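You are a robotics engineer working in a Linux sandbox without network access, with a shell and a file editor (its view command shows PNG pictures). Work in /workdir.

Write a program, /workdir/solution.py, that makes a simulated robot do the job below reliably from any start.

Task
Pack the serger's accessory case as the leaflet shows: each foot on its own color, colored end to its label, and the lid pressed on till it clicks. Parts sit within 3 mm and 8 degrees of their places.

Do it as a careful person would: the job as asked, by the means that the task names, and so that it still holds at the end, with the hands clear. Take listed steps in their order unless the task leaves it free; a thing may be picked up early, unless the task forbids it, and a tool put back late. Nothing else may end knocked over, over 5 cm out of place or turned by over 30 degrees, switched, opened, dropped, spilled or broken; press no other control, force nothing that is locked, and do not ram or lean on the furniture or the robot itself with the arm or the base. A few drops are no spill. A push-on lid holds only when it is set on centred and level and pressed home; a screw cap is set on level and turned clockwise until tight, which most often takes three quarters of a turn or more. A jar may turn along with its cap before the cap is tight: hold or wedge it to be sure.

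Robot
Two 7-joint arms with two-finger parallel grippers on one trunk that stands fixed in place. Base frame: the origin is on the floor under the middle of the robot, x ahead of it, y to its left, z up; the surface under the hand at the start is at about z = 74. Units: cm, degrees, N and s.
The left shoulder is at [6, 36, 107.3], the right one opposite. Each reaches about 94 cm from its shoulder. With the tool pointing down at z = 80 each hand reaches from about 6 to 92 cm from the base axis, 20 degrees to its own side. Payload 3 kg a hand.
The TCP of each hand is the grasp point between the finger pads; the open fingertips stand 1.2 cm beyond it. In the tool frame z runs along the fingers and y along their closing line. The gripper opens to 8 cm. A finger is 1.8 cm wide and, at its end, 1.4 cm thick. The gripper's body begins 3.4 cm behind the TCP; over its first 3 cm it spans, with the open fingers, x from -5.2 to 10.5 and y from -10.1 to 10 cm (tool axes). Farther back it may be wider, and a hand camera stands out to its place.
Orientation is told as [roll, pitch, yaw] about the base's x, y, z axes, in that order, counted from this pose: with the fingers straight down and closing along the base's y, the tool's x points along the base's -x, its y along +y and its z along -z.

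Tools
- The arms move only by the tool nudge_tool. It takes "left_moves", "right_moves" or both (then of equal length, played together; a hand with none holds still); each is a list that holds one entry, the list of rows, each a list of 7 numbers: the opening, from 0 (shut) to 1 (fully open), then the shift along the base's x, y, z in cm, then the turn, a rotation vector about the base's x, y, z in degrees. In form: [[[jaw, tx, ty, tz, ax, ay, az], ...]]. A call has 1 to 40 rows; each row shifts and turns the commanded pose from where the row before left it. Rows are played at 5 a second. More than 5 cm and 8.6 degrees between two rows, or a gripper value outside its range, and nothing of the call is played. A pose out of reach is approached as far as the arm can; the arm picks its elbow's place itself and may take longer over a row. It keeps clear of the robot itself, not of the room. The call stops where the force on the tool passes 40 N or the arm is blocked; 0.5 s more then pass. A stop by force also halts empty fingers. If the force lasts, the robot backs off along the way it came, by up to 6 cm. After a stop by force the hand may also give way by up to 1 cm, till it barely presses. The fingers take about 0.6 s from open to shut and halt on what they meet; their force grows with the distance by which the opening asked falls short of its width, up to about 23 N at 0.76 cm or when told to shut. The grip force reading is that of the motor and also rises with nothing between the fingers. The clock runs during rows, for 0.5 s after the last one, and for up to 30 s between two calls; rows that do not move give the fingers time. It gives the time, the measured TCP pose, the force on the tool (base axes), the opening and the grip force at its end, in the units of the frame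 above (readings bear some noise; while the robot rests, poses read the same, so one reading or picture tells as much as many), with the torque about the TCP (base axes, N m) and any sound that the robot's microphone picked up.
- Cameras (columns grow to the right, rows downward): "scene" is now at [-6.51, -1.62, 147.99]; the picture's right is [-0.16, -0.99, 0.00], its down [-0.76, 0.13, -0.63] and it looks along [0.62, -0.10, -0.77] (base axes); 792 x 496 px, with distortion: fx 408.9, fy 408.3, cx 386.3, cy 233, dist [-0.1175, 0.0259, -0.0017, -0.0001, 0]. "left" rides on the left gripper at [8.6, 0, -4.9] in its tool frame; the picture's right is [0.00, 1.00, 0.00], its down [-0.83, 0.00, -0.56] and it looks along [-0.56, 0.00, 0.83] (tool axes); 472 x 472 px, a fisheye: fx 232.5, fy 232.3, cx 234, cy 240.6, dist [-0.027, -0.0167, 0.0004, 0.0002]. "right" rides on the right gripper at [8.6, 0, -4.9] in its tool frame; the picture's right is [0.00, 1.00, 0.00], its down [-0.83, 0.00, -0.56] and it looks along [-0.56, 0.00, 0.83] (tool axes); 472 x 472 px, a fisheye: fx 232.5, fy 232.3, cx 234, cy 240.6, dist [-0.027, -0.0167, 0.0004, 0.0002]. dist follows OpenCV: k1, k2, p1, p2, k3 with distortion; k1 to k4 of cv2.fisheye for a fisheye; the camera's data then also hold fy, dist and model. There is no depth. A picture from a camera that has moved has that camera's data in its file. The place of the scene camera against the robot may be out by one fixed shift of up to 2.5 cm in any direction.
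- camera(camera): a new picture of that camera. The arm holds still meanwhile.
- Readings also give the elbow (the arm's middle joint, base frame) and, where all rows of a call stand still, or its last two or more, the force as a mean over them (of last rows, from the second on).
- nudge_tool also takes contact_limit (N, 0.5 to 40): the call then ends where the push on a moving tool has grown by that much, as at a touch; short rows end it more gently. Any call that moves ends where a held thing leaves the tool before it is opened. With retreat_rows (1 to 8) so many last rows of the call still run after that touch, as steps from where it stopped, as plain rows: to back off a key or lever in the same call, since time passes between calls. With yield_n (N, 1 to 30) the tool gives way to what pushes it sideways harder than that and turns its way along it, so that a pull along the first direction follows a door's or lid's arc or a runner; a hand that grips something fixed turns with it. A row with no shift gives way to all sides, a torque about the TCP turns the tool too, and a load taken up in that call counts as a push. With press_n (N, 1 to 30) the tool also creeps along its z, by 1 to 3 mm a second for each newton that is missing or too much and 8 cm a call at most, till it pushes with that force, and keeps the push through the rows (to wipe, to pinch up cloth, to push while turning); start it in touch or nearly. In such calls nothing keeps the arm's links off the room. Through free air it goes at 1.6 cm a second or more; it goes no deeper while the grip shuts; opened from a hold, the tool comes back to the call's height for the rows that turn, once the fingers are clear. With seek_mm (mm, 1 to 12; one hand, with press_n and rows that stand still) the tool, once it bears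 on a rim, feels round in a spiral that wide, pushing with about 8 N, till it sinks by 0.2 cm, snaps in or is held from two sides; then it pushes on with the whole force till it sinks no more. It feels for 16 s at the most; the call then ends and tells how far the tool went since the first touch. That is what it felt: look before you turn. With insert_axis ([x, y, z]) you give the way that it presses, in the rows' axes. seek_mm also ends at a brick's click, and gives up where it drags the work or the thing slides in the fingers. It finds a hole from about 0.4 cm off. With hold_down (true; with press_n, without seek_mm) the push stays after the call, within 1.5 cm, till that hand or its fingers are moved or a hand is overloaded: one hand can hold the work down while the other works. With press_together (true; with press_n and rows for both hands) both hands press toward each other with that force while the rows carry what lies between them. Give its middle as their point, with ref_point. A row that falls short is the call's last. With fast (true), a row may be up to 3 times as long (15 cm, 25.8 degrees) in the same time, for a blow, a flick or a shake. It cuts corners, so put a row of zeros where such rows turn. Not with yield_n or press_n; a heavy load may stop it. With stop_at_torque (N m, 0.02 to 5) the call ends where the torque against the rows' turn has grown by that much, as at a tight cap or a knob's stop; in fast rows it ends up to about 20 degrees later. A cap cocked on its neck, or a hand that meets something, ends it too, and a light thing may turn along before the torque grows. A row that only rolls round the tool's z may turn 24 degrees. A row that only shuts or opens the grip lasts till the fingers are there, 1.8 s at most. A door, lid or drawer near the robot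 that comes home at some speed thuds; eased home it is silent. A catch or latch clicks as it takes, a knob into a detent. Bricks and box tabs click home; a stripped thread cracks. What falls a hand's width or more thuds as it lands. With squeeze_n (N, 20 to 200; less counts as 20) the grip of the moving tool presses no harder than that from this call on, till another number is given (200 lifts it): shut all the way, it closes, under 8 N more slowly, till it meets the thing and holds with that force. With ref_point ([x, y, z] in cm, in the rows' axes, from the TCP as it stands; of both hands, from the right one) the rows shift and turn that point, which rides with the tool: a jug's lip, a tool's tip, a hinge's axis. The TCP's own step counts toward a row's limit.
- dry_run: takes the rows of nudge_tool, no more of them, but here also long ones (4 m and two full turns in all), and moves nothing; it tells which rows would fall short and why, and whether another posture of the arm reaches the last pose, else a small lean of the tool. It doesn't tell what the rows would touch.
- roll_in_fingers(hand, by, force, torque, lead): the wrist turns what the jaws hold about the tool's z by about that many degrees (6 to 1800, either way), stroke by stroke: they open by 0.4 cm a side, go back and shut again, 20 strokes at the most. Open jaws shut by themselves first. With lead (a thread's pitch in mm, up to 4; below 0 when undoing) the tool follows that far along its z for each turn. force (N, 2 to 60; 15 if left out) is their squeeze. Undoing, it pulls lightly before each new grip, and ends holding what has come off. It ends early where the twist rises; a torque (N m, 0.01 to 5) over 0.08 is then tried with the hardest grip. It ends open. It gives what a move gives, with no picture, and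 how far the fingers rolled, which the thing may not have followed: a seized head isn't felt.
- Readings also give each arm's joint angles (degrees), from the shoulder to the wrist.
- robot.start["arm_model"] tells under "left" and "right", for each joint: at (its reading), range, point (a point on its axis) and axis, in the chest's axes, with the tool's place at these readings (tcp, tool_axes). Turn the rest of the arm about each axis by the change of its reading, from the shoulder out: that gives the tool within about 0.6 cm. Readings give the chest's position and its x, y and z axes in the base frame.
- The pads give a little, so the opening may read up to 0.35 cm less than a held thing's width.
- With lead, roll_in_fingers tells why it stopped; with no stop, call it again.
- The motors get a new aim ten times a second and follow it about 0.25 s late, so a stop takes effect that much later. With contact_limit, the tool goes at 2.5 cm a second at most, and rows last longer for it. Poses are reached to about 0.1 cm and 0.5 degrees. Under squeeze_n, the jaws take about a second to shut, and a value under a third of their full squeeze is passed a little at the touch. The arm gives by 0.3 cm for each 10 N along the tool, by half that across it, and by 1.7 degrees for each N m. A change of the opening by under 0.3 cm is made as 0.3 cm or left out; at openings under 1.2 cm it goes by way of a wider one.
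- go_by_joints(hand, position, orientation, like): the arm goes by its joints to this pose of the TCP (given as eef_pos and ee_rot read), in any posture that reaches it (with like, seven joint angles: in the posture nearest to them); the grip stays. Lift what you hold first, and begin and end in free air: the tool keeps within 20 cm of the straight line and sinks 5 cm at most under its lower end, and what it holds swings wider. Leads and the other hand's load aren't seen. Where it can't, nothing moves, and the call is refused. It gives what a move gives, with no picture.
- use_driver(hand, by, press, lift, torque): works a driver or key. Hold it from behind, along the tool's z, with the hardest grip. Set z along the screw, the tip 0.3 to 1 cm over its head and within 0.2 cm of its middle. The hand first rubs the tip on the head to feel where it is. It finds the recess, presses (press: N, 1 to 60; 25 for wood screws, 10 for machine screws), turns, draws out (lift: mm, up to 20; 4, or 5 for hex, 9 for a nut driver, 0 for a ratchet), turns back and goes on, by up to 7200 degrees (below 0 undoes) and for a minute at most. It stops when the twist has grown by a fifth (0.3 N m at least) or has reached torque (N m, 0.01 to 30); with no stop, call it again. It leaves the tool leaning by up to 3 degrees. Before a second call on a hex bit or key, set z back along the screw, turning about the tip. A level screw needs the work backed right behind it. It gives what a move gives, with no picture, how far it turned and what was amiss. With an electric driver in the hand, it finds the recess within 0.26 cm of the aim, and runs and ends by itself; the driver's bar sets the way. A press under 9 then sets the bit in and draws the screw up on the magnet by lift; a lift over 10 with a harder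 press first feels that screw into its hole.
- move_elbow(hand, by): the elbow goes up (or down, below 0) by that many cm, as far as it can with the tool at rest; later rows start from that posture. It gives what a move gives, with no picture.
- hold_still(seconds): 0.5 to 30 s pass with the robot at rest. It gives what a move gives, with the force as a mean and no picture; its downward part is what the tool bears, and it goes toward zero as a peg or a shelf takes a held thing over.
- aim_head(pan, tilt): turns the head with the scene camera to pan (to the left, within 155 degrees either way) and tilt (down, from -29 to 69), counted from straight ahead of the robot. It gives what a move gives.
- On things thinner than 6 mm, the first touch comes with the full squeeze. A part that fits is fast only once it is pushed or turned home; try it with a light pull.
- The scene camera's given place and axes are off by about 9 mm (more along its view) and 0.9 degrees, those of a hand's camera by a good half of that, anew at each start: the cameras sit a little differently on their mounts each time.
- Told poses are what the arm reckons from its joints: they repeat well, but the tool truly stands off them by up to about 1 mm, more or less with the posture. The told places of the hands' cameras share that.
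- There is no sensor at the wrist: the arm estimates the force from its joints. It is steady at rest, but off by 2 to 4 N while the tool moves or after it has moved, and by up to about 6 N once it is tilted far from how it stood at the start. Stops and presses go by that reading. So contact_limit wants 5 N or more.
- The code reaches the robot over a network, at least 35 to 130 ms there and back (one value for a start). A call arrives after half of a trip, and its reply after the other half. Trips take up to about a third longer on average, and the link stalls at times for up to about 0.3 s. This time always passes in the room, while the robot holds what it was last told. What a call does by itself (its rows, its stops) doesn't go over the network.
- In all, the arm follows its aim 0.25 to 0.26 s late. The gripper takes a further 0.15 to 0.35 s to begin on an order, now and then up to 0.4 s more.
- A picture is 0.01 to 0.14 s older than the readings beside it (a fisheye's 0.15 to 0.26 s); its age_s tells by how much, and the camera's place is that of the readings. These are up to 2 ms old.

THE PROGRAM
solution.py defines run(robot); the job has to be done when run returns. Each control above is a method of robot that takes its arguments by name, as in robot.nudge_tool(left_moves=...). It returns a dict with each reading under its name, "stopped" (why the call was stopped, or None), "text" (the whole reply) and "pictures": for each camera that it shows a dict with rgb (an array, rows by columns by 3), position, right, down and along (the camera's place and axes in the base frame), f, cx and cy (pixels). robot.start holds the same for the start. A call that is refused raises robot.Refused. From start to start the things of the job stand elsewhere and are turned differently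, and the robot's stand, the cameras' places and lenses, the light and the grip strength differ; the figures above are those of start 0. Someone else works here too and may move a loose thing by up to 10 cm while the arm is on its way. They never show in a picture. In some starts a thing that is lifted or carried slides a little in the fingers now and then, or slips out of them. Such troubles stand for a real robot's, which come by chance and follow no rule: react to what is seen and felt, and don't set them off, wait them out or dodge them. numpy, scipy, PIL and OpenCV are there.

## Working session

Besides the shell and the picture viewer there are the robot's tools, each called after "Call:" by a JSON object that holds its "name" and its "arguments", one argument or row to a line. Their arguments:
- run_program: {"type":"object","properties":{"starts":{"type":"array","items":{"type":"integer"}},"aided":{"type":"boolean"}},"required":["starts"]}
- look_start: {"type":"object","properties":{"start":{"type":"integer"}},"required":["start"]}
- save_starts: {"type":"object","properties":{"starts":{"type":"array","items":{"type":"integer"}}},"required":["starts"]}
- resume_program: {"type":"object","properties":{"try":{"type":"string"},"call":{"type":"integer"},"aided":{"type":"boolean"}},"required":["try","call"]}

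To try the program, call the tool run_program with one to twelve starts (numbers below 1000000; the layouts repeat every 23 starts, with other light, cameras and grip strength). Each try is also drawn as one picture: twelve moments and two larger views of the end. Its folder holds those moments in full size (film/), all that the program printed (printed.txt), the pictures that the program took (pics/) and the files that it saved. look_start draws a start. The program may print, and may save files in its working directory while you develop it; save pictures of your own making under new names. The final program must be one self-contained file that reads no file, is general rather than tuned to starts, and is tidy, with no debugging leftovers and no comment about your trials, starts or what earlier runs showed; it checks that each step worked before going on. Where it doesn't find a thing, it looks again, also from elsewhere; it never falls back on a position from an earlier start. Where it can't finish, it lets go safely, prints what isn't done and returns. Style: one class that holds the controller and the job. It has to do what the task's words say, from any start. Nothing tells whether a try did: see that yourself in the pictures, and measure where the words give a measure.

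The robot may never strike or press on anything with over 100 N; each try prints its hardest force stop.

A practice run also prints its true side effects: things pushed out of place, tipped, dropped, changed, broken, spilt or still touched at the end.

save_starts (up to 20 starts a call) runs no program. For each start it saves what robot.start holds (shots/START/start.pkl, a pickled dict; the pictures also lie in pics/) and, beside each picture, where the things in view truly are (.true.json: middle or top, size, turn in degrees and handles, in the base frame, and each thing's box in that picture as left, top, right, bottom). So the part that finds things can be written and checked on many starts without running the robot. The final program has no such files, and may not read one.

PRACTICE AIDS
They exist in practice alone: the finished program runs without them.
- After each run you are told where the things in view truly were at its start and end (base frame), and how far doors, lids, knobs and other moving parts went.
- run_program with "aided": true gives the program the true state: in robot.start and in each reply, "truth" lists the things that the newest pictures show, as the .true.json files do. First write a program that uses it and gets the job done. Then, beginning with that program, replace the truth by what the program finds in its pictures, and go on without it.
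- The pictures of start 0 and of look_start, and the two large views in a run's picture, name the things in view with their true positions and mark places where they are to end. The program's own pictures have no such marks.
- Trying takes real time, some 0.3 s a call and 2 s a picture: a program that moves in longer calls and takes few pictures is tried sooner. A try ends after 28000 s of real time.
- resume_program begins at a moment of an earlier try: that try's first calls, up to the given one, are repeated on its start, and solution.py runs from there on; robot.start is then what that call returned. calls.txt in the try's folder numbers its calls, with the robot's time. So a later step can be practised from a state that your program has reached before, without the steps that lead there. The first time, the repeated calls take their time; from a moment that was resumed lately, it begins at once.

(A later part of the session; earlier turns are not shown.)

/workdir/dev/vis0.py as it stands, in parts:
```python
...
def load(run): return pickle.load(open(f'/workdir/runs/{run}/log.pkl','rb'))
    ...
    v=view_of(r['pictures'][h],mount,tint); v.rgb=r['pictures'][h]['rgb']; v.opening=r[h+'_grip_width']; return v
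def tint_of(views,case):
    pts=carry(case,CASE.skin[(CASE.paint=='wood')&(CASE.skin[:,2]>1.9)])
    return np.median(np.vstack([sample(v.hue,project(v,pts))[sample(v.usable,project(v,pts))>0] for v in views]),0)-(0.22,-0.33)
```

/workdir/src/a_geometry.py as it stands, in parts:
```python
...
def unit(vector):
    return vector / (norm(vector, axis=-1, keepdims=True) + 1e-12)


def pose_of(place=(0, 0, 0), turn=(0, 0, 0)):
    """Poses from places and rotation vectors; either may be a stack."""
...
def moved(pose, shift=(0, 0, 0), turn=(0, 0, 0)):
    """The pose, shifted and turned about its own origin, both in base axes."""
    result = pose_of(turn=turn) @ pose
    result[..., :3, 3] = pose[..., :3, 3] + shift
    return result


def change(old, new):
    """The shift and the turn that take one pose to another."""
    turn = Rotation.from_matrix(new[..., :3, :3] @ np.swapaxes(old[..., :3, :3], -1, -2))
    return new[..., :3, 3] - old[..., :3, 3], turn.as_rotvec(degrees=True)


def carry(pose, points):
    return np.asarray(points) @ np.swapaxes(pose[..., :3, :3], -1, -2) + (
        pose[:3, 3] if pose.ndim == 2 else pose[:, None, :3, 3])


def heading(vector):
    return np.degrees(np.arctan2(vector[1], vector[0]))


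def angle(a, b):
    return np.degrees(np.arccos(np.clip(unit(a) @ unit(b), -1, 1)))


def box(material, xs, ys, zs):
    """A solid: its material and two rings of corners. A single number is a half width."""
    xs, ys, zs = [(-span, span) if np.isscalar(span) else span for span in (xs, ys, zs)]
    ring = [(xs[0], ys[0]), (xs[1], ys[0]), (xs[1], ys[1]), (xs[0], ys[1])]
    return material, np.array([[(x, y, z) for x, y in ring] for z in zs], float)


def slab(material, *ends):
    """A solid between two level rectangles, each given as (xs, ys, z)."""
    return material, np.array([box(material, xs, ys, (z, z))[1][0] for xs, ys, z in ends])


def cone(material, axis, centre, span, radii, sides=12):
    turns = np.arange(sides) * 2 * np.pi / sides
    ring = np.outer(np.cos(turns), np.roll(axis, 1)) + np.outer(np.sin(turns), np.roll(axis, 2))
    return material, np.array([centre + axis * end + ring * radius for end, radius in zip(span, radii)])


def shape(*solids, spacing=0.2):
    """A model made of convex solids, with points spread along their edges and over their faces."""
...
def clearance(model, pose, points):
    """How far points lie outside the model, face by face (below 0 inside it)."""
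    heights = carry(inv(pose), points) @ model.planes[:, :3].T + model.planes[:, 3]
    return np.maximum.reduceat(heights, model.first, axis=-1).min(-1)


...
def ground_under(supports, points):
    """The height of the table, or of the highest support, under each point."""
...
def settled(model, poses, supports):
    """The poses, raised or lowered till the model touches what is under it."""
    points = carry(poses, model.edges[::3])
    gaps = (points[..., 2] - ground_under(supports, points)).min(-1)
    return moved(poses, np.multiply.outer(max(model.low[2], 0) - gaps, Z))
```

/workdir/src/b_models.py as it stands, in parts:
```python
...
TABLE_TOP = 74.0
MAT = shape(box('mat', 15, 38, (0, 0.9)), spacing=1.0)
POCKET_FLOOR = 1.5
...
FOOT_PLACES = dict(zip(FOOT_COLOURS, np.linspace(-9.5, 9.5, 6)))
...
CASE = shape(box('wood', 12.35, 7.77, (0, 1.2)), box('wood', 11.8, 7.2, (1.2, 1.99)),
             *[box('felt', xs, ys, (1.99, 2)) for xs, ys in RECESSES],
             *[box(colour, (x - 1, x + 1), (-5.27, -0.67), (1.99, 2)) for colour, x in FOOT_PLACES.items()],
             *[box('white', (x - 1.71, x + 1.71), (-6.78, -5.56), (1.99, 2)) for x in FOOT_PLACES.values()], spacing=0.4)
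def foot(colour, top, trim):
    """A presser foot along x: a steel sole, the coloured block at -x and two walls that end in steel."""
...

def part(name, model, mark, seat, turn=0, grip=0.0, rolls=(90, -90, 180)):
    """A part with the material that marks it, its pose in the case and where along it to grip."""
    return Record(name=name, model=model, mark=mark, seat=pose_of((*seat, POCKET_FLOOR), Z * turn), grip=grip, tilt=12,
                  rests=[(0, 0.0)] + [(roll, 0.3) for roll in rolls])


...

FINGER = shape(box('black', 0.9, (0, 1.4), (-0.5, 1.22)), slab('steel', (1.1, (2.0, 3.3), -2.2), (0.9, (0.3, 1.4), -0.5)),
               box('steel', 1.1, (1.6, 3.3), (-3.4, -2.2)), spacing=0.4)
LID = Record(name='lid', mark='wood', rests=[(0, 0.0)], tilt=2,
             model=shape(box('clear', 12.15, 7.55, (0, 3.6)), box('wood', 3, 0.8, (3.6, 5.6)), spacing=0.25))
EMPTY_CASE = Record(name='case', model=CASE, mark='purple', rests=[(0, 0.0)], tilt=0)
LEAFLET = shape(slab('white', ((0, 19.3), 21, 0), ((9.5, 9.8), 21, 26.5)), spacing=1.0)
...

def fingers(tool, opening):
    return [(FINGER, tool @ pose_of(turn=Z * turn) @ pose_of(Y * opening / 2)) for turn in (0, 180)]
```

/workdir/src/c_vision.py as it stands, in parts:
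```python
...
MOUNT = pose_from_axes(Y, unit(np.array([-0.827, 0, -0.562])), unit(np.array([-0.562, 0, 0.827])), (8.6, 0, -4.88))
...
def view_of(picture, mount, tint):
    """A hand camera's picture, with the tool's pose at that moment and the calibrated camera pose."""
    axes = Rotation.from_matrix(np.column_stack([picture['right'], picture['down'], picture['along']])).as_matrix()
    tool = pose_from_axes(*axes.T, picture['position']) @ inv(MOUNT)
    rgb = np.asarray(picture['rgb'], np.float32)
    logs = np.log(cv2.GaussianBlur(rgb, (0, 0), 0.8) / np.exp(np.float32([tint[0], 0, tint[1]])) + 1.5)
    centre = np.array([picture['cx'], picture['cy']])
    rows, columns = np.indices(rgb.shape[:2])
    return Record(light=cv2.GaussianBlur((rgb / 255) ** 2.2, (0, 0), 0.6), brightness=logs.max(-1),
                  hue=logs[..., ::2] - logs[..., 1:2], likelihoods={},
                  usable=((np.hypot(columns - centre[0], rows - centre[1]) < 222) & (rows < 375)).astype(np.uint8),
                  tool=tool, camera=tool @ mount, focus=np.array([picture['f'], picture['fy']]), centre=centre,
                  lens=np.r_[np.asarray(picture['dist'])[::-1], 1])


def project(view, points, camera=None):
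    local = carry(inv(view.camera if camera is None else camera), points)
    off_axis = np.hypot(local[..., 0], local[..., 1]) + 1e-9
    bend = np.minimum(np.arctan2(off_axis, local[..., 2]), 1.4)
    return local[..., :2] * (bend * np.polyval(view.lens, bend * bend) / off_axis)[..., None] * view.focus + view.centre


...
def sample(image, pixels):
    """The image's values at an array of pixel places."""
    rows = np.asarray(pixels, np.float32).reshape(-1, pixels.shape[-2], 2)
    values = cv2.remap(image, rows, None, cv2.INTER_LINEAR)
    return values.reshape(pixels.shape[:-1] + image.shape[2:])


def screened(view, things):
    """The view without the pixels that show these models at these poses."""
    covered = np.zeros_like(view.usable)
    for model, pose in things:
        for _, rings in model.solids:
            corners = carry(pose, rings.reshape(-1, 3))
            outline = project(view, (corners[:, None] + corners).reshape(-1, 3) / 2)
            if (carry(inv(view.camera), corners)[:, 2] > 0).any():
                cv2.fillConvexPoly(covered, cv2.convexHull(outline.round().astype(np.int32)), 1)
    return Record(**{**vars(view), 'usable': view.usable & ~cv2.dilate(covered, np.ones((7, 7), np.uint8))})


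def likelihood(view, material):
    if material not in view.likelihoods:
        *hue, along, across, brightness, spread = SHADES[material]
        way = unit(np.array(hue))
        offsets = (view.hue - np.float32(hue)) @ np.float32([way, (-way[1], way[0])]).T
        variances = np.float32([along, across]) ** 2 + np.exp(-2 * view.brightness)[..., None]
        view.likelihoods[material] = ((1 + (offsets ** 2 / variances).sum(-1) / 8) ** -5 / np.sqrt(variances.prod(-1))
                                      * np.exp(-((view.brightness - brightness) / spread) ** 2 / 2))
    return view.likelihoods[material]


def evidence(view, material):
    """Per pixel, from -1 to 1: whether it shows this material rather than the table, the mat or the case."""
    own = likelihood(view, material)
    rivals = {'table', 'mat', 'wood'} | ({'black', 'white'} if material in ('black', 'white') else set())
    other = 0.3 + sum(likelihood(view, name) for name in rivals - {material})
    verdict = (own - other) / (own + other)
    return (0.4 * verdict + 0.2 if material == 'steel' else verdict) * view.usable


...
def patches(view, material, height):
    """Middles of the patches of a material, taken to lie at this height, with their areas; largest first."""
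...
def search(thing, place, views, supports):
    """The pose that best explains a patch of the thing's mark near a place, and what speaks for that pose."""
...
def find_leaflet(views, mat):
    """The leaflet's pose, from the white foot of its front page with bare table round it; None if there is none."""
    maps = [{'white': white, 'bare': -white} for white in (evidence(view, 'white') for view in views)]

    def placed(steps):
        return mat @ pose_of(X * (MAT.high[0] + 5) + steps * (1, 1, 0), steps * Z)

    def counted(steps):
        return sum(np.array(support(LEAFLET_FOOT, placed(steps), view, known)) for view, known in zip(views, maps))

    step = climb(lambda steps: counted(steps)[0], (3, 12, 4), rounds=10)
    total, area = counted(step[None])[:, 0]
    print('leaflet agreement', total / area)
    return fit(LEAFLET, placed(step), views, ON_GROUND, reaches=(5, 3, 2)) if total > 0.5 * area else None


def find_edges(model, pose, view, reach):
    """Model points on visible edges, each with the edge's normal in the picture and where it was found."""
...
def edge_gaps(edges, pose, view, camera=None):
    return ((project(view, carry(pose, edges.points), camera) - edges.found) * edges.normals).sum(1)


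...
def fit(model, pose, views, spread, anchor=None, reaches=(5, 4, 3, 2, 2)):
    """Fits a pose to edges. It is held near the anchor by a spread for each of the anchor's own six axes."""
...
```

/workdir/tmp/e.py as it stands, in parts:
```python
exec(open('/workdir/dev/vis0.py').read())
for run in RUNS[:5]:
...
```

View /workdir/tmp/a.png

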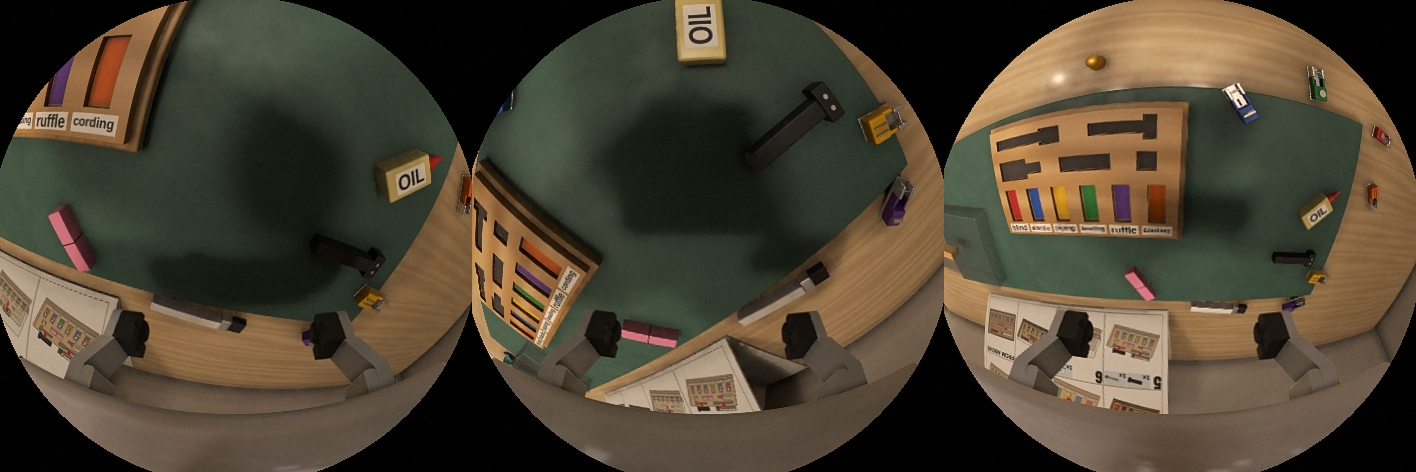

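```bash
cd /workdir && python3 - <<'E'
import re
a=open('src/a_geometry.py').read()
a=a.replace('''def heading(vector):
    return np.degrees(np.arctan2(vector[1], vector[0]))


def angle(a, b):
    return np.degrees(np.arccos(np.clip(unit(a) @ unit(b), -1, 1)))
''','''def heading(vector):
    return np.degrees(np.arctan2(vector[..., 1], vector[..., 0]))


def angle(a, b):
    return np.degrees(np.arccos(np.clip((unit(a) * unit(b)).sum(-1), -1, 1)))


def turn_between(a, b):
    """The shortest turn that takes one direction to another."""
    return unit(np.cross(a, b)) * angle(a, b)[..., None]


def combinations(*choices):
    return np.array(list(product(*choices)), float).T
''')
open('src/a_geometry.py','w').write(a)

b=open('src/b_models.py').read()
i=b.index("def part(name"); j=b.index("FINGER = shape")
b=b[:i]+'''def part(name, model, mark, seat, turn=0, grips=(0, 0.3, -0.3), rolls=(90, -90, 180), spins=(0,)):
    """A part with the material that marks it, its pose in the case, the places along it to grip (best first),
    the sides that it can lie on, and the turns after which it looks the same."""
    return Record(name=name, model=model, mark=mark, seat=pose_of((*seat, POCKET_FLOOR), Z * turn), depth=0.5,
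                  grips=grips, grip_height=0.75, tilt=12, rests=[(0, 0.0)] + [(roll, 0.3) for roll in rolls], spins=spins)


THIMBLE = shape(*[cone('brass', Z, 0, span, radii) for span, radii in [
    ((0, 0.22), (0.95, 0.95)), ((0.22, 1.77), (0.87, 0.77)), ((1.77, 2.08), (0.77, 0.55)), ((2.08, 2.2), (0.55, 0.15))]])
NEEDLE_CASE = shape(box('pink', 2.85, 0.76, (0.08, 1.45)))
OIL = shape(box('cream', (-3.28, 1.08), 1.15, (0.08, 1.65)), box('white', (-2.57, 0.44), 0.8, (1.65, 1.7)),
            cone('red', X, Z * 0.85, (1.08, 1.98), (0.56, 0.56)), cone('red', X, Z * 0.85, (1.98, 3.35), (0.33, 0.17)))
INSERTER = shape(box('black', (-3.4, 2.22), 0.6, (0, 1.22)), box('black', (2.22, 3.38), 1.17, (0, 1.38)),
                 *[box('white', (2.66, 2.94), ys, (1.38, 1.4)) for ys in ((-0.54, -0.26), (0.26, 0.54))])
BRUSH = shape(box('white', (-4.8, 2.25), 0.59, (0, 1.21)), box('steel', (2.25, 3.14), 0.72, (0, 1.25)),
              box('black', (3.14, 4.76), 0.84, (0.03, 1.16)))

# In the leaflet's order.
PARTS = [part(name + ' foot', foot(colour, top, trim), colour, (FOOT_PLACES[colour], -2.97), 90)
         for name, colour, top, trim in [('piping', 'yellow', 1.34, 'wires'), ('elastic', 'blue', 1.22, 'roller'),
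                                         ('blind hem', 'red', 1.18, 'wheel'), ('cording', 'orange', 1.47, 'wires'),
                                         ('ruffle', 'purple', 1.38, 'roller'), ('beading', 'green', 1.3, 'wheel')]] + [
    part('thimble', THIMBLE, 'brass', (8.53, 1.85), 90, grips=(0,), rolls=(90,), spins=range(0, 360, 30)),
    part('needle case', NEEDLE_CASE, 'pink', (1.81, 1.85), grips=(0, 0.4, -0.4, 1.7, -1.7), rolls=(), spins=(0, 180)),
    part('oil bottle', OIL, 'cream', (-7.15, 1.85), grips=(-0.45, -1.2, -2.2)),
    part('needle inserter', INSERTER, 'black', (6.03, 5.35), grips=(0.3, -0.3, 0.8, -1.2, -2.3), rolls=(90,)),
    part('looper brush', BRUSH, 'white', (-5.7, 5.35), grips=(0.9, 0.3, -1, -2.4, -3.5, 3.6), rolls=(90,))]

'''+b[j:]
b=b.replace('''LID = Record(name='lid', mark='wood', rests=[(0, 0.0)], tilt=2,
             model=shape(box('clear', 12.15, 7.55, (0, 3.6)), box('wood', 3, 0.8, (3.6, 5.6)), spacing=0.25))
''','''HAND = shape(box('hand', 2.4, 10.1, (-10.5, -3.4)), box('hand', (-5.2, -2.4), 2, (-7.8, -3.8)),
             box('hand', (7.5, 11), 1.5, (-7.8, -4.3)), box('hand', (2.4, 7.5), 1.5, (-9, -7)),
             cone('hand', Z, 0, (-26, -10.5), (4.5, 4.5)), cone('hand', Z, 0, (-16, -12), (10, 10)), spacing=1.3)
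LID = Record(name='lid', mark='wood', seat=pose_of(Z * 1.2), depth=0.8, grips=(0,), grip_height=4.3, tilt=2,
             rests=[(0, 0.0)], spins=(0, 180),
             model=shape(box('clear', 12.15, 7.55, (0, 3.6)), box('wood', 2.95, 0.79, (3.6, 5.6)), spacing=0.25))
CASE_BLOCK = shape(box('wood', 12.35, 7.77, (0, 2)), spacing=1.0)
''')
b=b.replace('''

def fingers(tool''','''# Round the mat: what lies beyond the work area on either side, and every place where the leaflet might stand.
SURROUNDS = shape(box('bare', 60, (62, 70), (0, 80)), box('bare', 60, (-70, -44), (0, 8)), spacing=10)
LEAFLET_ROW = shape(slab('white', ((17, 37), 45, 0), ((26.5, 27.5), 45, 26.5)), spacing=10)


def fingers(tool''')
open('src/b_models.py','w').write(b)

c=open('src/c_vision.py').read()
c=c.replace("    print('leaflet agreement', total / area)\n","")
c=c.replace("hue=logs[..., ::2] - logs[..., 1:2], likelihoods={},","hue=logs[..., ::2] - logs[..., 1:2], likelihoods={}, backdrop={},")
i=c.index("def screened("); j=c.index("def likelihood(")
c=c[:i]+'''def silhouette(view, bodies):
    """The pixels that show convex bodies, each given by its corners, with a rim round them."""
    covered = np.zeros_like(view.usable)
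    for corners in bodies:
        points = (corners[:, None] + corners).reshape(-1, 3) / 2
        points = points[carry(inv(view.camera), points)[:, 2] > 0]
        if len(points):
            cv2.fillConvexPoly(covered, cv2.convexHull(project(view, points).round().astype(np.int32)), 1)
    return cv2.dilate(covered, np.ones((7, 7), np.uint8))


def screened(view, things):
    """The view without the pixels that show these models at these poses."""
    bodies = [carry(pose, rings.reshape(-1, 3)) for model, pose in things for _, rings in model.solids]
    return Record(**{**vars(view), 'usable': view.usable & ~silhouette(view, bodies)})


def against_case(view, case):
    """The view, told where the case's own colours are, so that they do not pass for parts."""
    backdrop = {name: silhouette(view, [carry(case, rings[1]) for material, rings in CASE.solids if material == name])
                for name in set(CASE.materials) - {'wood'}}
    return Record(**{**vars(view), 'backdrop': {name: mask for name, mask in backdrop.items() if mask.any()}})


'''+c[j:]
c=c.replace('''    other = 0.3 + sum(likelihood(view, name) for name in rivals - {material})
''','''    other = 0.3 + sum(likelihood(view, name) for name in rivals - {material})
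    other = other + sum(likelihood(view, name) * mask for name, mask in view.backdrop.items())
''')
c+='''

def sharpness(model, pose, view):
    """From 0 to 1: the share of the model's visible edges that the picture shows just where they should be."""
    edges = find_edges(model, pose, view, 3)
    return (np.minimum(3 * edges.weights, 1) * (abs(edge_gaps(edges, pose, view)) < 1)).sum() / (len(edges.weights) + 5)


def tint_of(views, case):
    """The colour cast that is left in these views of the case's wood."""
    points, hues = carry(case, CASE.skin[(CASE.paint == 'wood') & (CASE.skin[:, 2] > 1.9)]), []
    for view in views:
        pixels = project(view, points)
        hues.append(sample(view.hue, pixels)[sample(view.usable, pixels) > 0])
    return np.median(np.vstack(hues), 0) - (0.22, -0.33)


def find_case(views):
    """The case's rough pose in views from high up, or None."""
    results = [search(EMPTY_CASE, place, [view], [(MAT, pose_of((*place[:2], TABLE_TOP)))])
               for view in views for place, area in patches(view, EMPTY_CASE.mark, TABLE_TOP + 2.9)[:8]
               if 1 < area < 16 and 30 < place[0] < 100 and abs(place[1]) < 40]
    worth, pose = max(results, key=lambda result: result[0], default=(0, None))
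    return pose if worth > 12 else None


def nearest_views(views, place, count):
    """The views that show a place best."""
    def flaw(view):
        pixel = project(view, place[None])
        return norm(view.camera[:3, 3] - place) + norm(pixel - view.centre) / 20 + 100 * (sample(view.usable, pixel)[0] == 0)
    return sorted(views, key=flaw)[:count]


def lies_level(model, pose, supports):
    """Whether the middle of the model is borne by the highest ground under it."""
    middle = carry(pose, (model.low + model.high) / 2)
    corners = carry(pose, model.corners)
    return ground_under(supports, (corners + middle) / 2).min() == ground_under(supports, corners).max()


def locate(thing, place, views, supports):
    """The thing's pose near a place, how much speaks for it, and whether it lies flat and right side up."""
    worth, pose = search(thing, place, views, supports)
    upward = abs(pose[2, :3]).argmax()
    middle = carry(pose, (thing.model.low + thing.model.high) / 2)
    turn = turn_between(pose[:3, upward] * np.sign(pose[2, upward]), Z)
    flat = settled(thing.model, (pose_of(middle, turn) @ pose_of(-middle) @ pose)[None], supports)[0]
    level = lies_level(thing.model, flat, supports)
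    if level:
        vertical = np.arange(3) == upward
        pose = fit(thing.model, flat, views[:1], np.r_[np.where(vertical, 0.02, 0.4), np.where(vertical, 5, 0.1)])
    return Record(pose=pose, worth=worth, flat=level and pose[2, 2] > 0.9)


def spot(thing, views, supports):
    """The likeliest sighting of a thing anywhere in these views, or None."""
    places, height = [], TABLE_TOP + 0.5 + thing.model.skin[thing.model.paint == thing.mark, 2].mean()
    size = norm(thing.model.facets[thing.model.paint == thing.mark], axis=1).sum() / 4
    seen = [(place, area) for view in views for place, area in patches(view, thing.mark, height)
            if 0.1 < area / size < 4 and 25 < place[0] < 100 and abs(place[1]) < 65]
    for place, _ in sorted(seen, key=lambda patch: abs(np.log(patch[1] / size))):
        if all(norm(place - other) > 3 for other in places):
            places.append(place)
    return max((locate(thing, place, nearest_views(views, place, 2), supports) for place in places[:5]),
               key=lambda sighting: sighting.worth, default=None)
'''
open('src/c_vision.py','w').write(c)
E
cat > src/d_planning.py <<'E'

# ---------------------------------------------------------------------------------------------- planning

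SIDES = {'left': 1, 'right': -1}
PITCHES = (-25, -12, 0, 12, 25, 35, 45)
HOVER = 3.2
APPROACH = 5.0


def shoulder(hand):
    return np.array([6, 36 * SIDES[hand], 107.3])


def upright(yaw, pitch=0.0, roll=0.0, place=(0, 0, 0)):
    """Tool poses with the fingers down: rolled, then pitched about their closing line. Pitch lifts the camera."""
    turns = [pose_of(turn=np.multiply.outer(amount, axis)) for amount, axis in ((yaw, Z), (roll, X), (pitch + 180, Y))]
    return pose_of(place) @ turns[0] @ turns[1] @ turns[2]


def posture(hand, tools):
    """The arm's stretch from shoulder to wrist and its bearing, the tool's swing from upright, and the wrist's
    twist from the middle of its range."""
    axis = tools[..., :3, 2]
    arm = tools[..., :3, 3] - 20.7 * axis - shoulder(hand)
    along = (arm * axis).sum(-1)
    swing = turn_between(-Z, axis)
    yaw = heading(-(pose_of(turn=-swing) @ tools)[..., :3, 0])
    return Record(stretch=np.hypot(along, norm(arm - along[..., None] * axis, axis=-1) - 8.8), bearing=heading(arm),
                  swing=swing, twist=((yaw - heading(arm)) * SIDES[hand] + 225) % 360 - 180,
                  lean=abs((swing * unit(arm * (1, 1, 0))).sum(-1)))


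def strain(hand, tools):
    """A cost for coming near the arm's limits; infinite beyond them."""
    arm = posture(hand, tools)
    spare = 164 - abs(arm.twist) - 0.7 * arm.lean
    cost = (0.3 * np.maximum(arm.stretch - 68, 0) + 0.15 * np.maximum(31 - arm.stretch, 0)
            + 0.025 * np.maximum(45 - spare, 0))
    within = (abs(arm.stretch - 47.7) < 23.7) & (spare > 8) & (tools[..., 1, 3] * SIDES[hand] > -26)
    return np.where(within, cost, np.inf)


def between(hand, start, goal):
    """Tool poses, a row apart, on the straight way to the goal. The wrist turns the way that it can."""
    first, last = posture(hand, start), posture(hand, goal)

    def poses(count):
        shares = np.linspace(0, 1, count + 1)
        swung = pose_of(start[:3, 3] + np.outer(shares, goal[:3, 3] - start[:3, 3]),
                        first.swing + np.outer(shares, last.swing - first.swing))
        twists = first.twist + shares * (last.twist - first.twist)
        return swung @ upright(posture(hand, swung @ upright(0.0)).bearing + (twists - 45) * SIDES[hand])

    trial = poses(20)
    shifts, turns = change(trial[:-1], trial[1:])
    return poses(int(20 * max(norm(shifts, axis=1).max() / 4.4, norm(turns, axis=1).max() / 8)) + 1)[1:]


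def room(points, obstacles):
    """For each set of points: how far it stays from the table and the obstacles, up to 2 cm."""
    gaps = np.minimum(points[..., 2] - TABLE_TOP, 2)
    low, high = points.min((0, 1)) - 2, points.max((0, 1)) + 2
    for model, pose in obstacles:
        corners = carry(pose, model.corners)
        if (corners.max(0) > low).all() and (corners.min(0) < high).all():
            near = ((points > corners.min(0) - 2) & (points < corners.max(0) + 2)).all(-1)
            gaps[near] = np.minimum(gaps[near], clearance(model, pose, points[near]))
    return gaps.min(-1)


def finger_points(tools, openings):
    side = FINGER.edges + np.multiply.outer(np.broadcast_to(openings, len(tools)) / 2, Y)[:, None]
    return carry(tools, np.concatenate([side, side * (1, -1, 1)], 1))


def hand_room(tools, openings, obstacles):
    """The room round the hand; its body needs more of it than the fingers do."""
    return np.minimum(room(finger_points(tools, openings), obstacles), room(carry(tools, HAND.edges), obstacles) - 0.4)


def tightness(gaps, least, ample):
    return np.where(gaps < least, np.inf, np.maximum(ample - gaps, 0) / ample)


def best_first(costs, *penalties):
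    """Indices from the lowest cost up. The penalties take long to reckon, so they are added a batch at a time."""
    order = np.argsort(costs)[:np.isfinite(costs).sum()]
    for start in range(0, len(order), 150):
        chosen = order[start:start + 150]
        totals = costs[chosen]
        for penalty in penalties:
            if len(chosen):
                totals = totals + penalty(chosen)
                chosen, totals = chosen[np.isfinite(totals)], totals[np.isfinite(totals)]
        yield from chosen[np.argsort(totals)]


def route(hand, start, goal, opening, load, obstacles):
    """A path with room all along it: straight if it can be, else over the top. None if there is none."""
    def gaps(tools):
        spare = hand_room(tools, opening, obstacles)
        if load:
            spare = np.minimum(spare, room(carry(tools @ load.held, load.thing.model.edges[::3]), obstacles))
        return spare

    ends = gaps(np.array([start, goal]))
    detours = [[]] + [[moved(end, (-back, 0, max(start[2, 3], goal[2, 3]) + rise - end[2, 3])) for end in (start, goal)]
                      for back, rise in sorted(product((0, 6, 14), (0, 2, 5, 9, 15)), key=sum)]
    for detour in detours:
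        corners = [start, *detour, goal]
        legs = [between(hand, a, b) for a, b in zip(corners, corners[1:])]
        path = np.concatenate([poses for leg in legs for poses in (leg, leg[-1:])])
        halfway = moved(path[:-1], *[part / 2 for part in change(path[:-1], path[1:])])
        checked = np.concatenate([path, halfway])
        needed = np.min([ends[i] - 0.1 + norm(checked[:, :3, 3] - end[:3, 3], axis=1) / 5
                         for i, end in enumerate((start, goal))], 0)
        if posture(hand, checked).stretch.max() < 71.8 and (gaps(checked) > np.minimum(needed, 1.2)).all():
            return path
    return None


def outlook(hand, tool, point, distance, opening, obstacles):
    """A tool pose, not far from the present one, from which the camera looks down on a point; None if there is none."""
    twist, pitch, bend, extra = combinations(range(-135, 136, 15), (0, -20, 15, 30), (-24, -12, 0, 10), (0, 3, 7))
    tools = upright(heading(point - shoulder(hand)) + (twist - 45) * SIDES[hand], pitch)
    sights = (tools @ MOUNT @ pose_of(turn=np.outer(-bend, X)))[:, :3, 2]
    tools = moved(tools, point - sights * (distance + extra)[:, None] - (tools @ MOUNT)[:, :3, 3])
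    costs = (strain(hand, tools) + abs(twist - posture(hand, tool).twist) / 200 + abs(twist - 45) / 400 + abs(pitch) / 60
             + np.maximum(angle(sights, -Z) - 22, 0) / 15 + abs(bend + 12) / 80 + extra / 6)
    return next((tools[i] for i in best_first(costs, lambda chosen: tightness(
        hand_room(tools[chosen], opening, obstacles), 1.2, 1.2))), None)


def backed_off(tools, distance):
    """The tool poses, drawn up as steeply as the pads' plane allows."""
    closing = tools[..., :3, 1]
    return moved(tools, distance * unit(Z - closing * closing[..., 2:]))


def grasps(thing, pose, supports, direct):
    """Ways to grip a thing: tool poses, openings, and its pose in the fingers once they have turned it square.

    A direct grasp leaves the fingertips room to put the thing into its pocket; the others may be askew or by its ends.
    """
    model = thing.model
    choices = ([1], [0], (-20, -10, 0, 10, 20), [0], thing.grips[:3]) if direct else (
        range(3), range(-60, 61, 15), PITCHES, (-16, -8, 0, 8, 16), thing.grips)
    spin, side, play, axis, skew, pitch, roll, along = combinations(thing.spins, (1, -1), (2.4, 1.2, 0.6), *choices)
    axis, poses = axis.astype(int), pose @ pose_of(turn=np.outer(spin, Z))
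    across = side[:, None] * poses[np.arange(len(axis)), :3, axis]
    useful = (abs(across[:, 2]) < 0.65) & ((axis > 0) | (along == thing.grips[0]) & (abs(skew) < 20))
    if len(thing.spins) > 2:
        useful &= (axis == 1) & (skew == 0)
    play, axis, skew, pitch, roll, along, poses, across = [
        values[useful] for values in (play, axis, skew, pitch, roll, along, poses, across)]

    gripped = model.edges[model.edges[:, 2] > thing.grip_height - 0.3]
    spans = {place: [2 * model.high[0], *np.ptp(points[abs(points[:, 0] - place) < 0.9, 1:], axis=0)]
             for points in [gripped if pose[2, 2] > 0.7 else model.edges] for place in thing.grips}
    width = np.array([spans[place][index] for place, index in zip(along, axis)])
    opening = np.minimum((width + 2 * abs(np.sin(np.radians(skew)))) / np.cos(np.radians(skew)) + play, 8)

    grip = carry(poses, np.c_[along * (axis > 0), 0 * along, thing.grip_height + 0 * along][:, None])[:, 0]
    tools = upright(heading(across) - 90 + skew, pitch, roll)
    tools = moved(tools, grip - 0.85 * tools[:, :3, 2] + 0.75 * tools[:, 2, :1] * tools[:, :3, 0])
    lowest = carry(tools, [(-0.9, 0, 1.22), (0.9, 0, 1.22)])[..., 2].min(1)
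    tools = moved(tools, np.outer(grip[:, 2] - (0.25 if direct else 0.5) - lowest, Z))
    tips = carry(tools, np.stack([np.c_[x + 0 * opening, sign * (opening / 2 + y), 1.22 + 0 * opening]
                                  for x, y, sign in product((-1.1, 1.1), (-0.2, 1.6), (-1, 1))], 1))
    raised = np.maximum(0.15 - (tips[..., 2] - ground_under(supports, tips)).min(1), 0)
    tools = moved(tools, np.outer(raised, Z))

    squared = pose_of(grip, turn_between(across, tools[:, :3, 1])) @ pose_of(-grip) @ poses
    costs = (abs(pitch) / (25 if direct else 60) + abs(along - thing.grips[0]) * (0.8 if direct else 0.25) + 0.5 / play
             + abs(skew) / 25 + angle(across[:, 2:] * Z + X * norm(across[:, :2], axis=1)[:, None],
                                      tools[:, 2, 1:2] * Z + X * norm(tools[:, :2, 1], axis=1)[:, None]) / 15
             + abs(roll) / 30 + 0.6 * (axis == 0) + np.where(raised < 0.55, 3 * raised, np.inf))
    return Record(tools=tools, openings=opening, widths=width, held=inv(tools) @ squared, skewed=skew != 0,
                  costs=np.where(opening - width > 0.5, costs, np.inf))


def residual_tilts(held):
    """How far a held thing stays off upright, for each pitch of the tool."""
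    return np.array([angle((upright(0.0, pitch) @ held)[..., :3, 2], Z) for pitch in PITCHES])


def pick_penalties(thing, pose, options, obstacles):
    """Costs for a lack of room on the way down to a grasp, and for what the thing sweeps as the fingers turn it."""
    def descent(distance):
        return lambda chosen: tightness(hand_room(backed_off(options.tools[chosen], distance), options.openings[chosen],
                                                  [*obstacles, (thing.model, pose)]), 0.08, 0.4) / 2

    def sweep(chosen):
        points = thing.model.edges[::3]
        before = room(carry(pose[None], points) + 0.4 * Z, obstacles)
        after = room(carry(options.tools[chosen] @ options.held[chosen], points) + 0.4 * Z, obstacles)
        return np.where(options.skewed[chosen], tightness(after - np.minimum(before, 0.1) + 0.1, 0, 0.1), 0)

    return [descent(0), sweep, descent(1), descent(2.5), descent(APPROACH)]


def resting_place(hand, thing, held, opening, origin, seat, supports, obstacles):
    """A tool pose that sets a held thing down as upright as it can, on a free level place within reach of both hands."""
    tilts = residual_tilts(held)
    costs_of_pitch = tilts / 10 + np.abs(PITCHES) / 60
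    x, y, yaw, index = combinations(range(40, 80, 4), range(-28, 37, 4), range(0, 360, 20), np.argsort(costs_of_pitch)[:2])
    index = index.astype(int)
    tools = upright(yaw, np.array(PITCHES, float)[index])
    tools = moved(tools, np.c_[x, y, 0 * x] - (tools @ held)[:, :3, 3])
    tools = moved(tools, np.outer(TABLE_TOP + 0.5 - carry(tools @ held, thing.model.corners)[..., 2].min(1), Z))
    farthest = np.hypot(x - shoulder(hand)[0], abs(y) + shoulder('left')[1])
    costs = (strain(hand, tools) + costs_of_pitch[index] + np.maximum(farthest - 66, 0) / 8 + np.maximum(44 - x, 0) / 10
             + np.hypot(x - origin[0], y - origin[1]) / 60 + angle((tools @ held)[:, :3, 0], seat[:3, 0]) / 200)
    margin = thing.model.high[:2] + np.clip(14 - thing.model.high[:2].max(), 1, 3)
    plot = np.array([(*(margin * shares), 0) for shares in product(np.linspace(-1, 1, 7), repeat=2)])

    def free_and_level(chosen):
        poses = tools[chosen] @ held
        points = carry(pose_of(poses[:, :3, 3] * (1, 1, 0), np.outer(heading(poses[:, :3, 0]), Z)), plot)
        ground = ground_under(supports, points)
        lowest = np.minimum(carry(poses, thing.model.corners)[..., 2].min(1) - 0.1,
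                            finger_points(tools[chosen], opening)[..., 2].min(1) - 0.25)
        tools[chosen, 2, 3] += ground.max(1) - lowest
        points[..., 2] = ground + 1
        usable = (np.ptp(ground, axis=1) == 0) & (ground.max(1) < TABLE_TOP + 1) & (points[..., 0].min(1) > 32)
        return np.where(usable, tightness(room(points, obstacles), 0.8, 0.8), np.inf)

    return next((tools[i] for i in best_first(costs, free_and_level, lambda chosen: tightness(
        hand_room(tools[chosen], opening, obstacles), 0.15, 0.2))), None)


def plans(thing, sighting, seat, supports, obstacles, preferred, jitter):
    """Plans to take a thing to its seat, best first; then plans to put it where that will be possible."""
    for direct in (True, False)[not sighting.flat:]:
        options = grasps(thing, sighting.pose, supports, direct)
        count, goals = len(options.costs), seat @ inv(options.held)
        costs = np.concatenate([options.costs + strain(hand, options.tools) + 0.5 * (hand != preferred)
                                + (strain(hand, goals) if direct else residual_tilts(options.held).min(0) / 12)
                                for hand in SIDES]) + jitter(2 * count)
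        penalties = pick_penalties(thing, sighting.pose, options, obstacles)
        if direct:
            penalties.append(lambda chosen: tightness(hand_room(moved(goals[chosen], 0.3 * Z), options.widths[chosen] + 0.3,
                                                                obstacles), -0.1, 0.3))
        for i in best_first(costs, *[lambda chosen, penalty=penalty: penalty(chosen % count) for penalty in penalties]):
            hand, i = list(SIDES)[i // count], i % count
            goal = goals[i] if direct else resting_place(hand, thing, options.held[i], min(options.widths[i] + 1.5, 8),
                                                         sighting.pose[:3, 3], seat, supports, obstacles)
            if goal is not None:
                yield Record(thing=thing, hand=hand, direct=direct, grasp=options.tools[i], opening=options.openings[i],
                             width=options.widths[i], held=options.held[i], goal=goal)
E
python3 - <<'E'
s=open('/workdir/dev/vis0.py').read()
i=s.index('def tint_of'); open('/workdir/dev/vis0.py','w').write(s[:i])
E
cat shots/1/*.true.json shots/1/pics/*scene.true.json 2>/dev/null | head -c 1500; cat tmp/tab2.py
```

```text
{"time_s": 0.0, "things": [{"name": "accessory case", "centre": [61.2, -10.7, 75.9], "size": [24.8, 15.6, 2.0], "yaw": 101.0, "tilt": 0, "foot_top_z": [74.9, 76.9], "box": [375, 187, 492, 251]}, {"name": "blind hem foot", "centre": [36.7, 13.2, 74.7], "size": [1.8, 4.4, 1.4], "yaw": -46.0, "tilt": 0, "foot_top_z": [74.0, 75.4], "box": [314, 298, 334, 319]}, {"name": "elastic foot", "centre": [78.6, 30.5, 75.2], "size": [1.8, 4.4, 1.4], "yaw": -43.0, "tilt": 15, "foot_top_z": [74.0, 76.5], "box": [266, 166, 281, 178]}, {"name": "piping foot", "centre": [82.6, 8.2, 74.9], "size": [1.8, 4.4, 1.5], "yaw":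 -154.0, "tilt": 90, "foot_top_z": [74.0, 75.8], "box": [349, 158, 365, 166]}, {"name": "beading foot", "centre": [62.9, 21.2, 75.7], "size": [1.8, 4.4, 1.5], "yaw": 53.0, "tilt": 0, "foot_top_z": [74.9, 76.4], "box": [291, 205, 309, 221]}, {"name": "ruffle foot", "centre": [50.1, 6.2, 75.4], "size": [1.8, 4.4, 1.6], "yaw": 56.0, "tilt": 18, "foot_top_z": [74.0, 76.9], "box": [352, 244, 370, 265]}, {"name": "cording foot", "centre": [56.4, 6.0, 75.7], "size": [1.8, 4.4, 1.6], "yaw": -105.0, "tilt": 0, "foot_top_z": [74.9, 76.5], "box": [356, 223, 369, 242]}, {"name": "oil bottle", "centre": [65.4, 14.4, 75.7], "size": [6.7, 2.4, 1.7], "yaw": -8.0, "tilt": 0, "foot_top_z": [74.9, 76.6], "box": [320, 195, 334, 217]}, {"name": "needle case", "centre": [75.5, 1.1, 75.6], "size": [5.8, 1.6, 1.5], "yaw": -95.0, "tilt": 0, "foot_top_z": [74.9, 76.4], "box": [372, 173, 394, 182]}, {"nameimport json,glob,os,sys,pickle
short={'accessory board':'board','accessory case':'case','accessory case lid':'lid','accessory case leaflet':'leaf','beading foot':'bead','blind hem foot':'hem','cording foot':'cord','elastic foot':'elas','piping foot':'pip','ruffle foot':'ruf','looper brush':'brush','needle case':'ncase','needle inserter':'ins','oil bottle':'oil','thimble':'thim'}
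for s in sorted(int(x) for x in os.listdir('shots')):
    T={}
    for c in ['scene','left','right']:
        for t in json.load(open(f'shots/{s}/pics/000_{c}.true.json'))['things']:
            T[t['name']]=t
    out=[]
    for n,t in sorted(T.items()):
        if n in short:
            c=t['centre']
            out.append('%s(%.0f,%.0f,%.1f|%d%s)'%(short[n],c[0],c[1],c[2],t['yaw'],' T%d'%t['tilt'] if t['tilt'] else ''))
        elif n!='teal t-shirt': out.append(n)
    print(s,' '.join(out))
```

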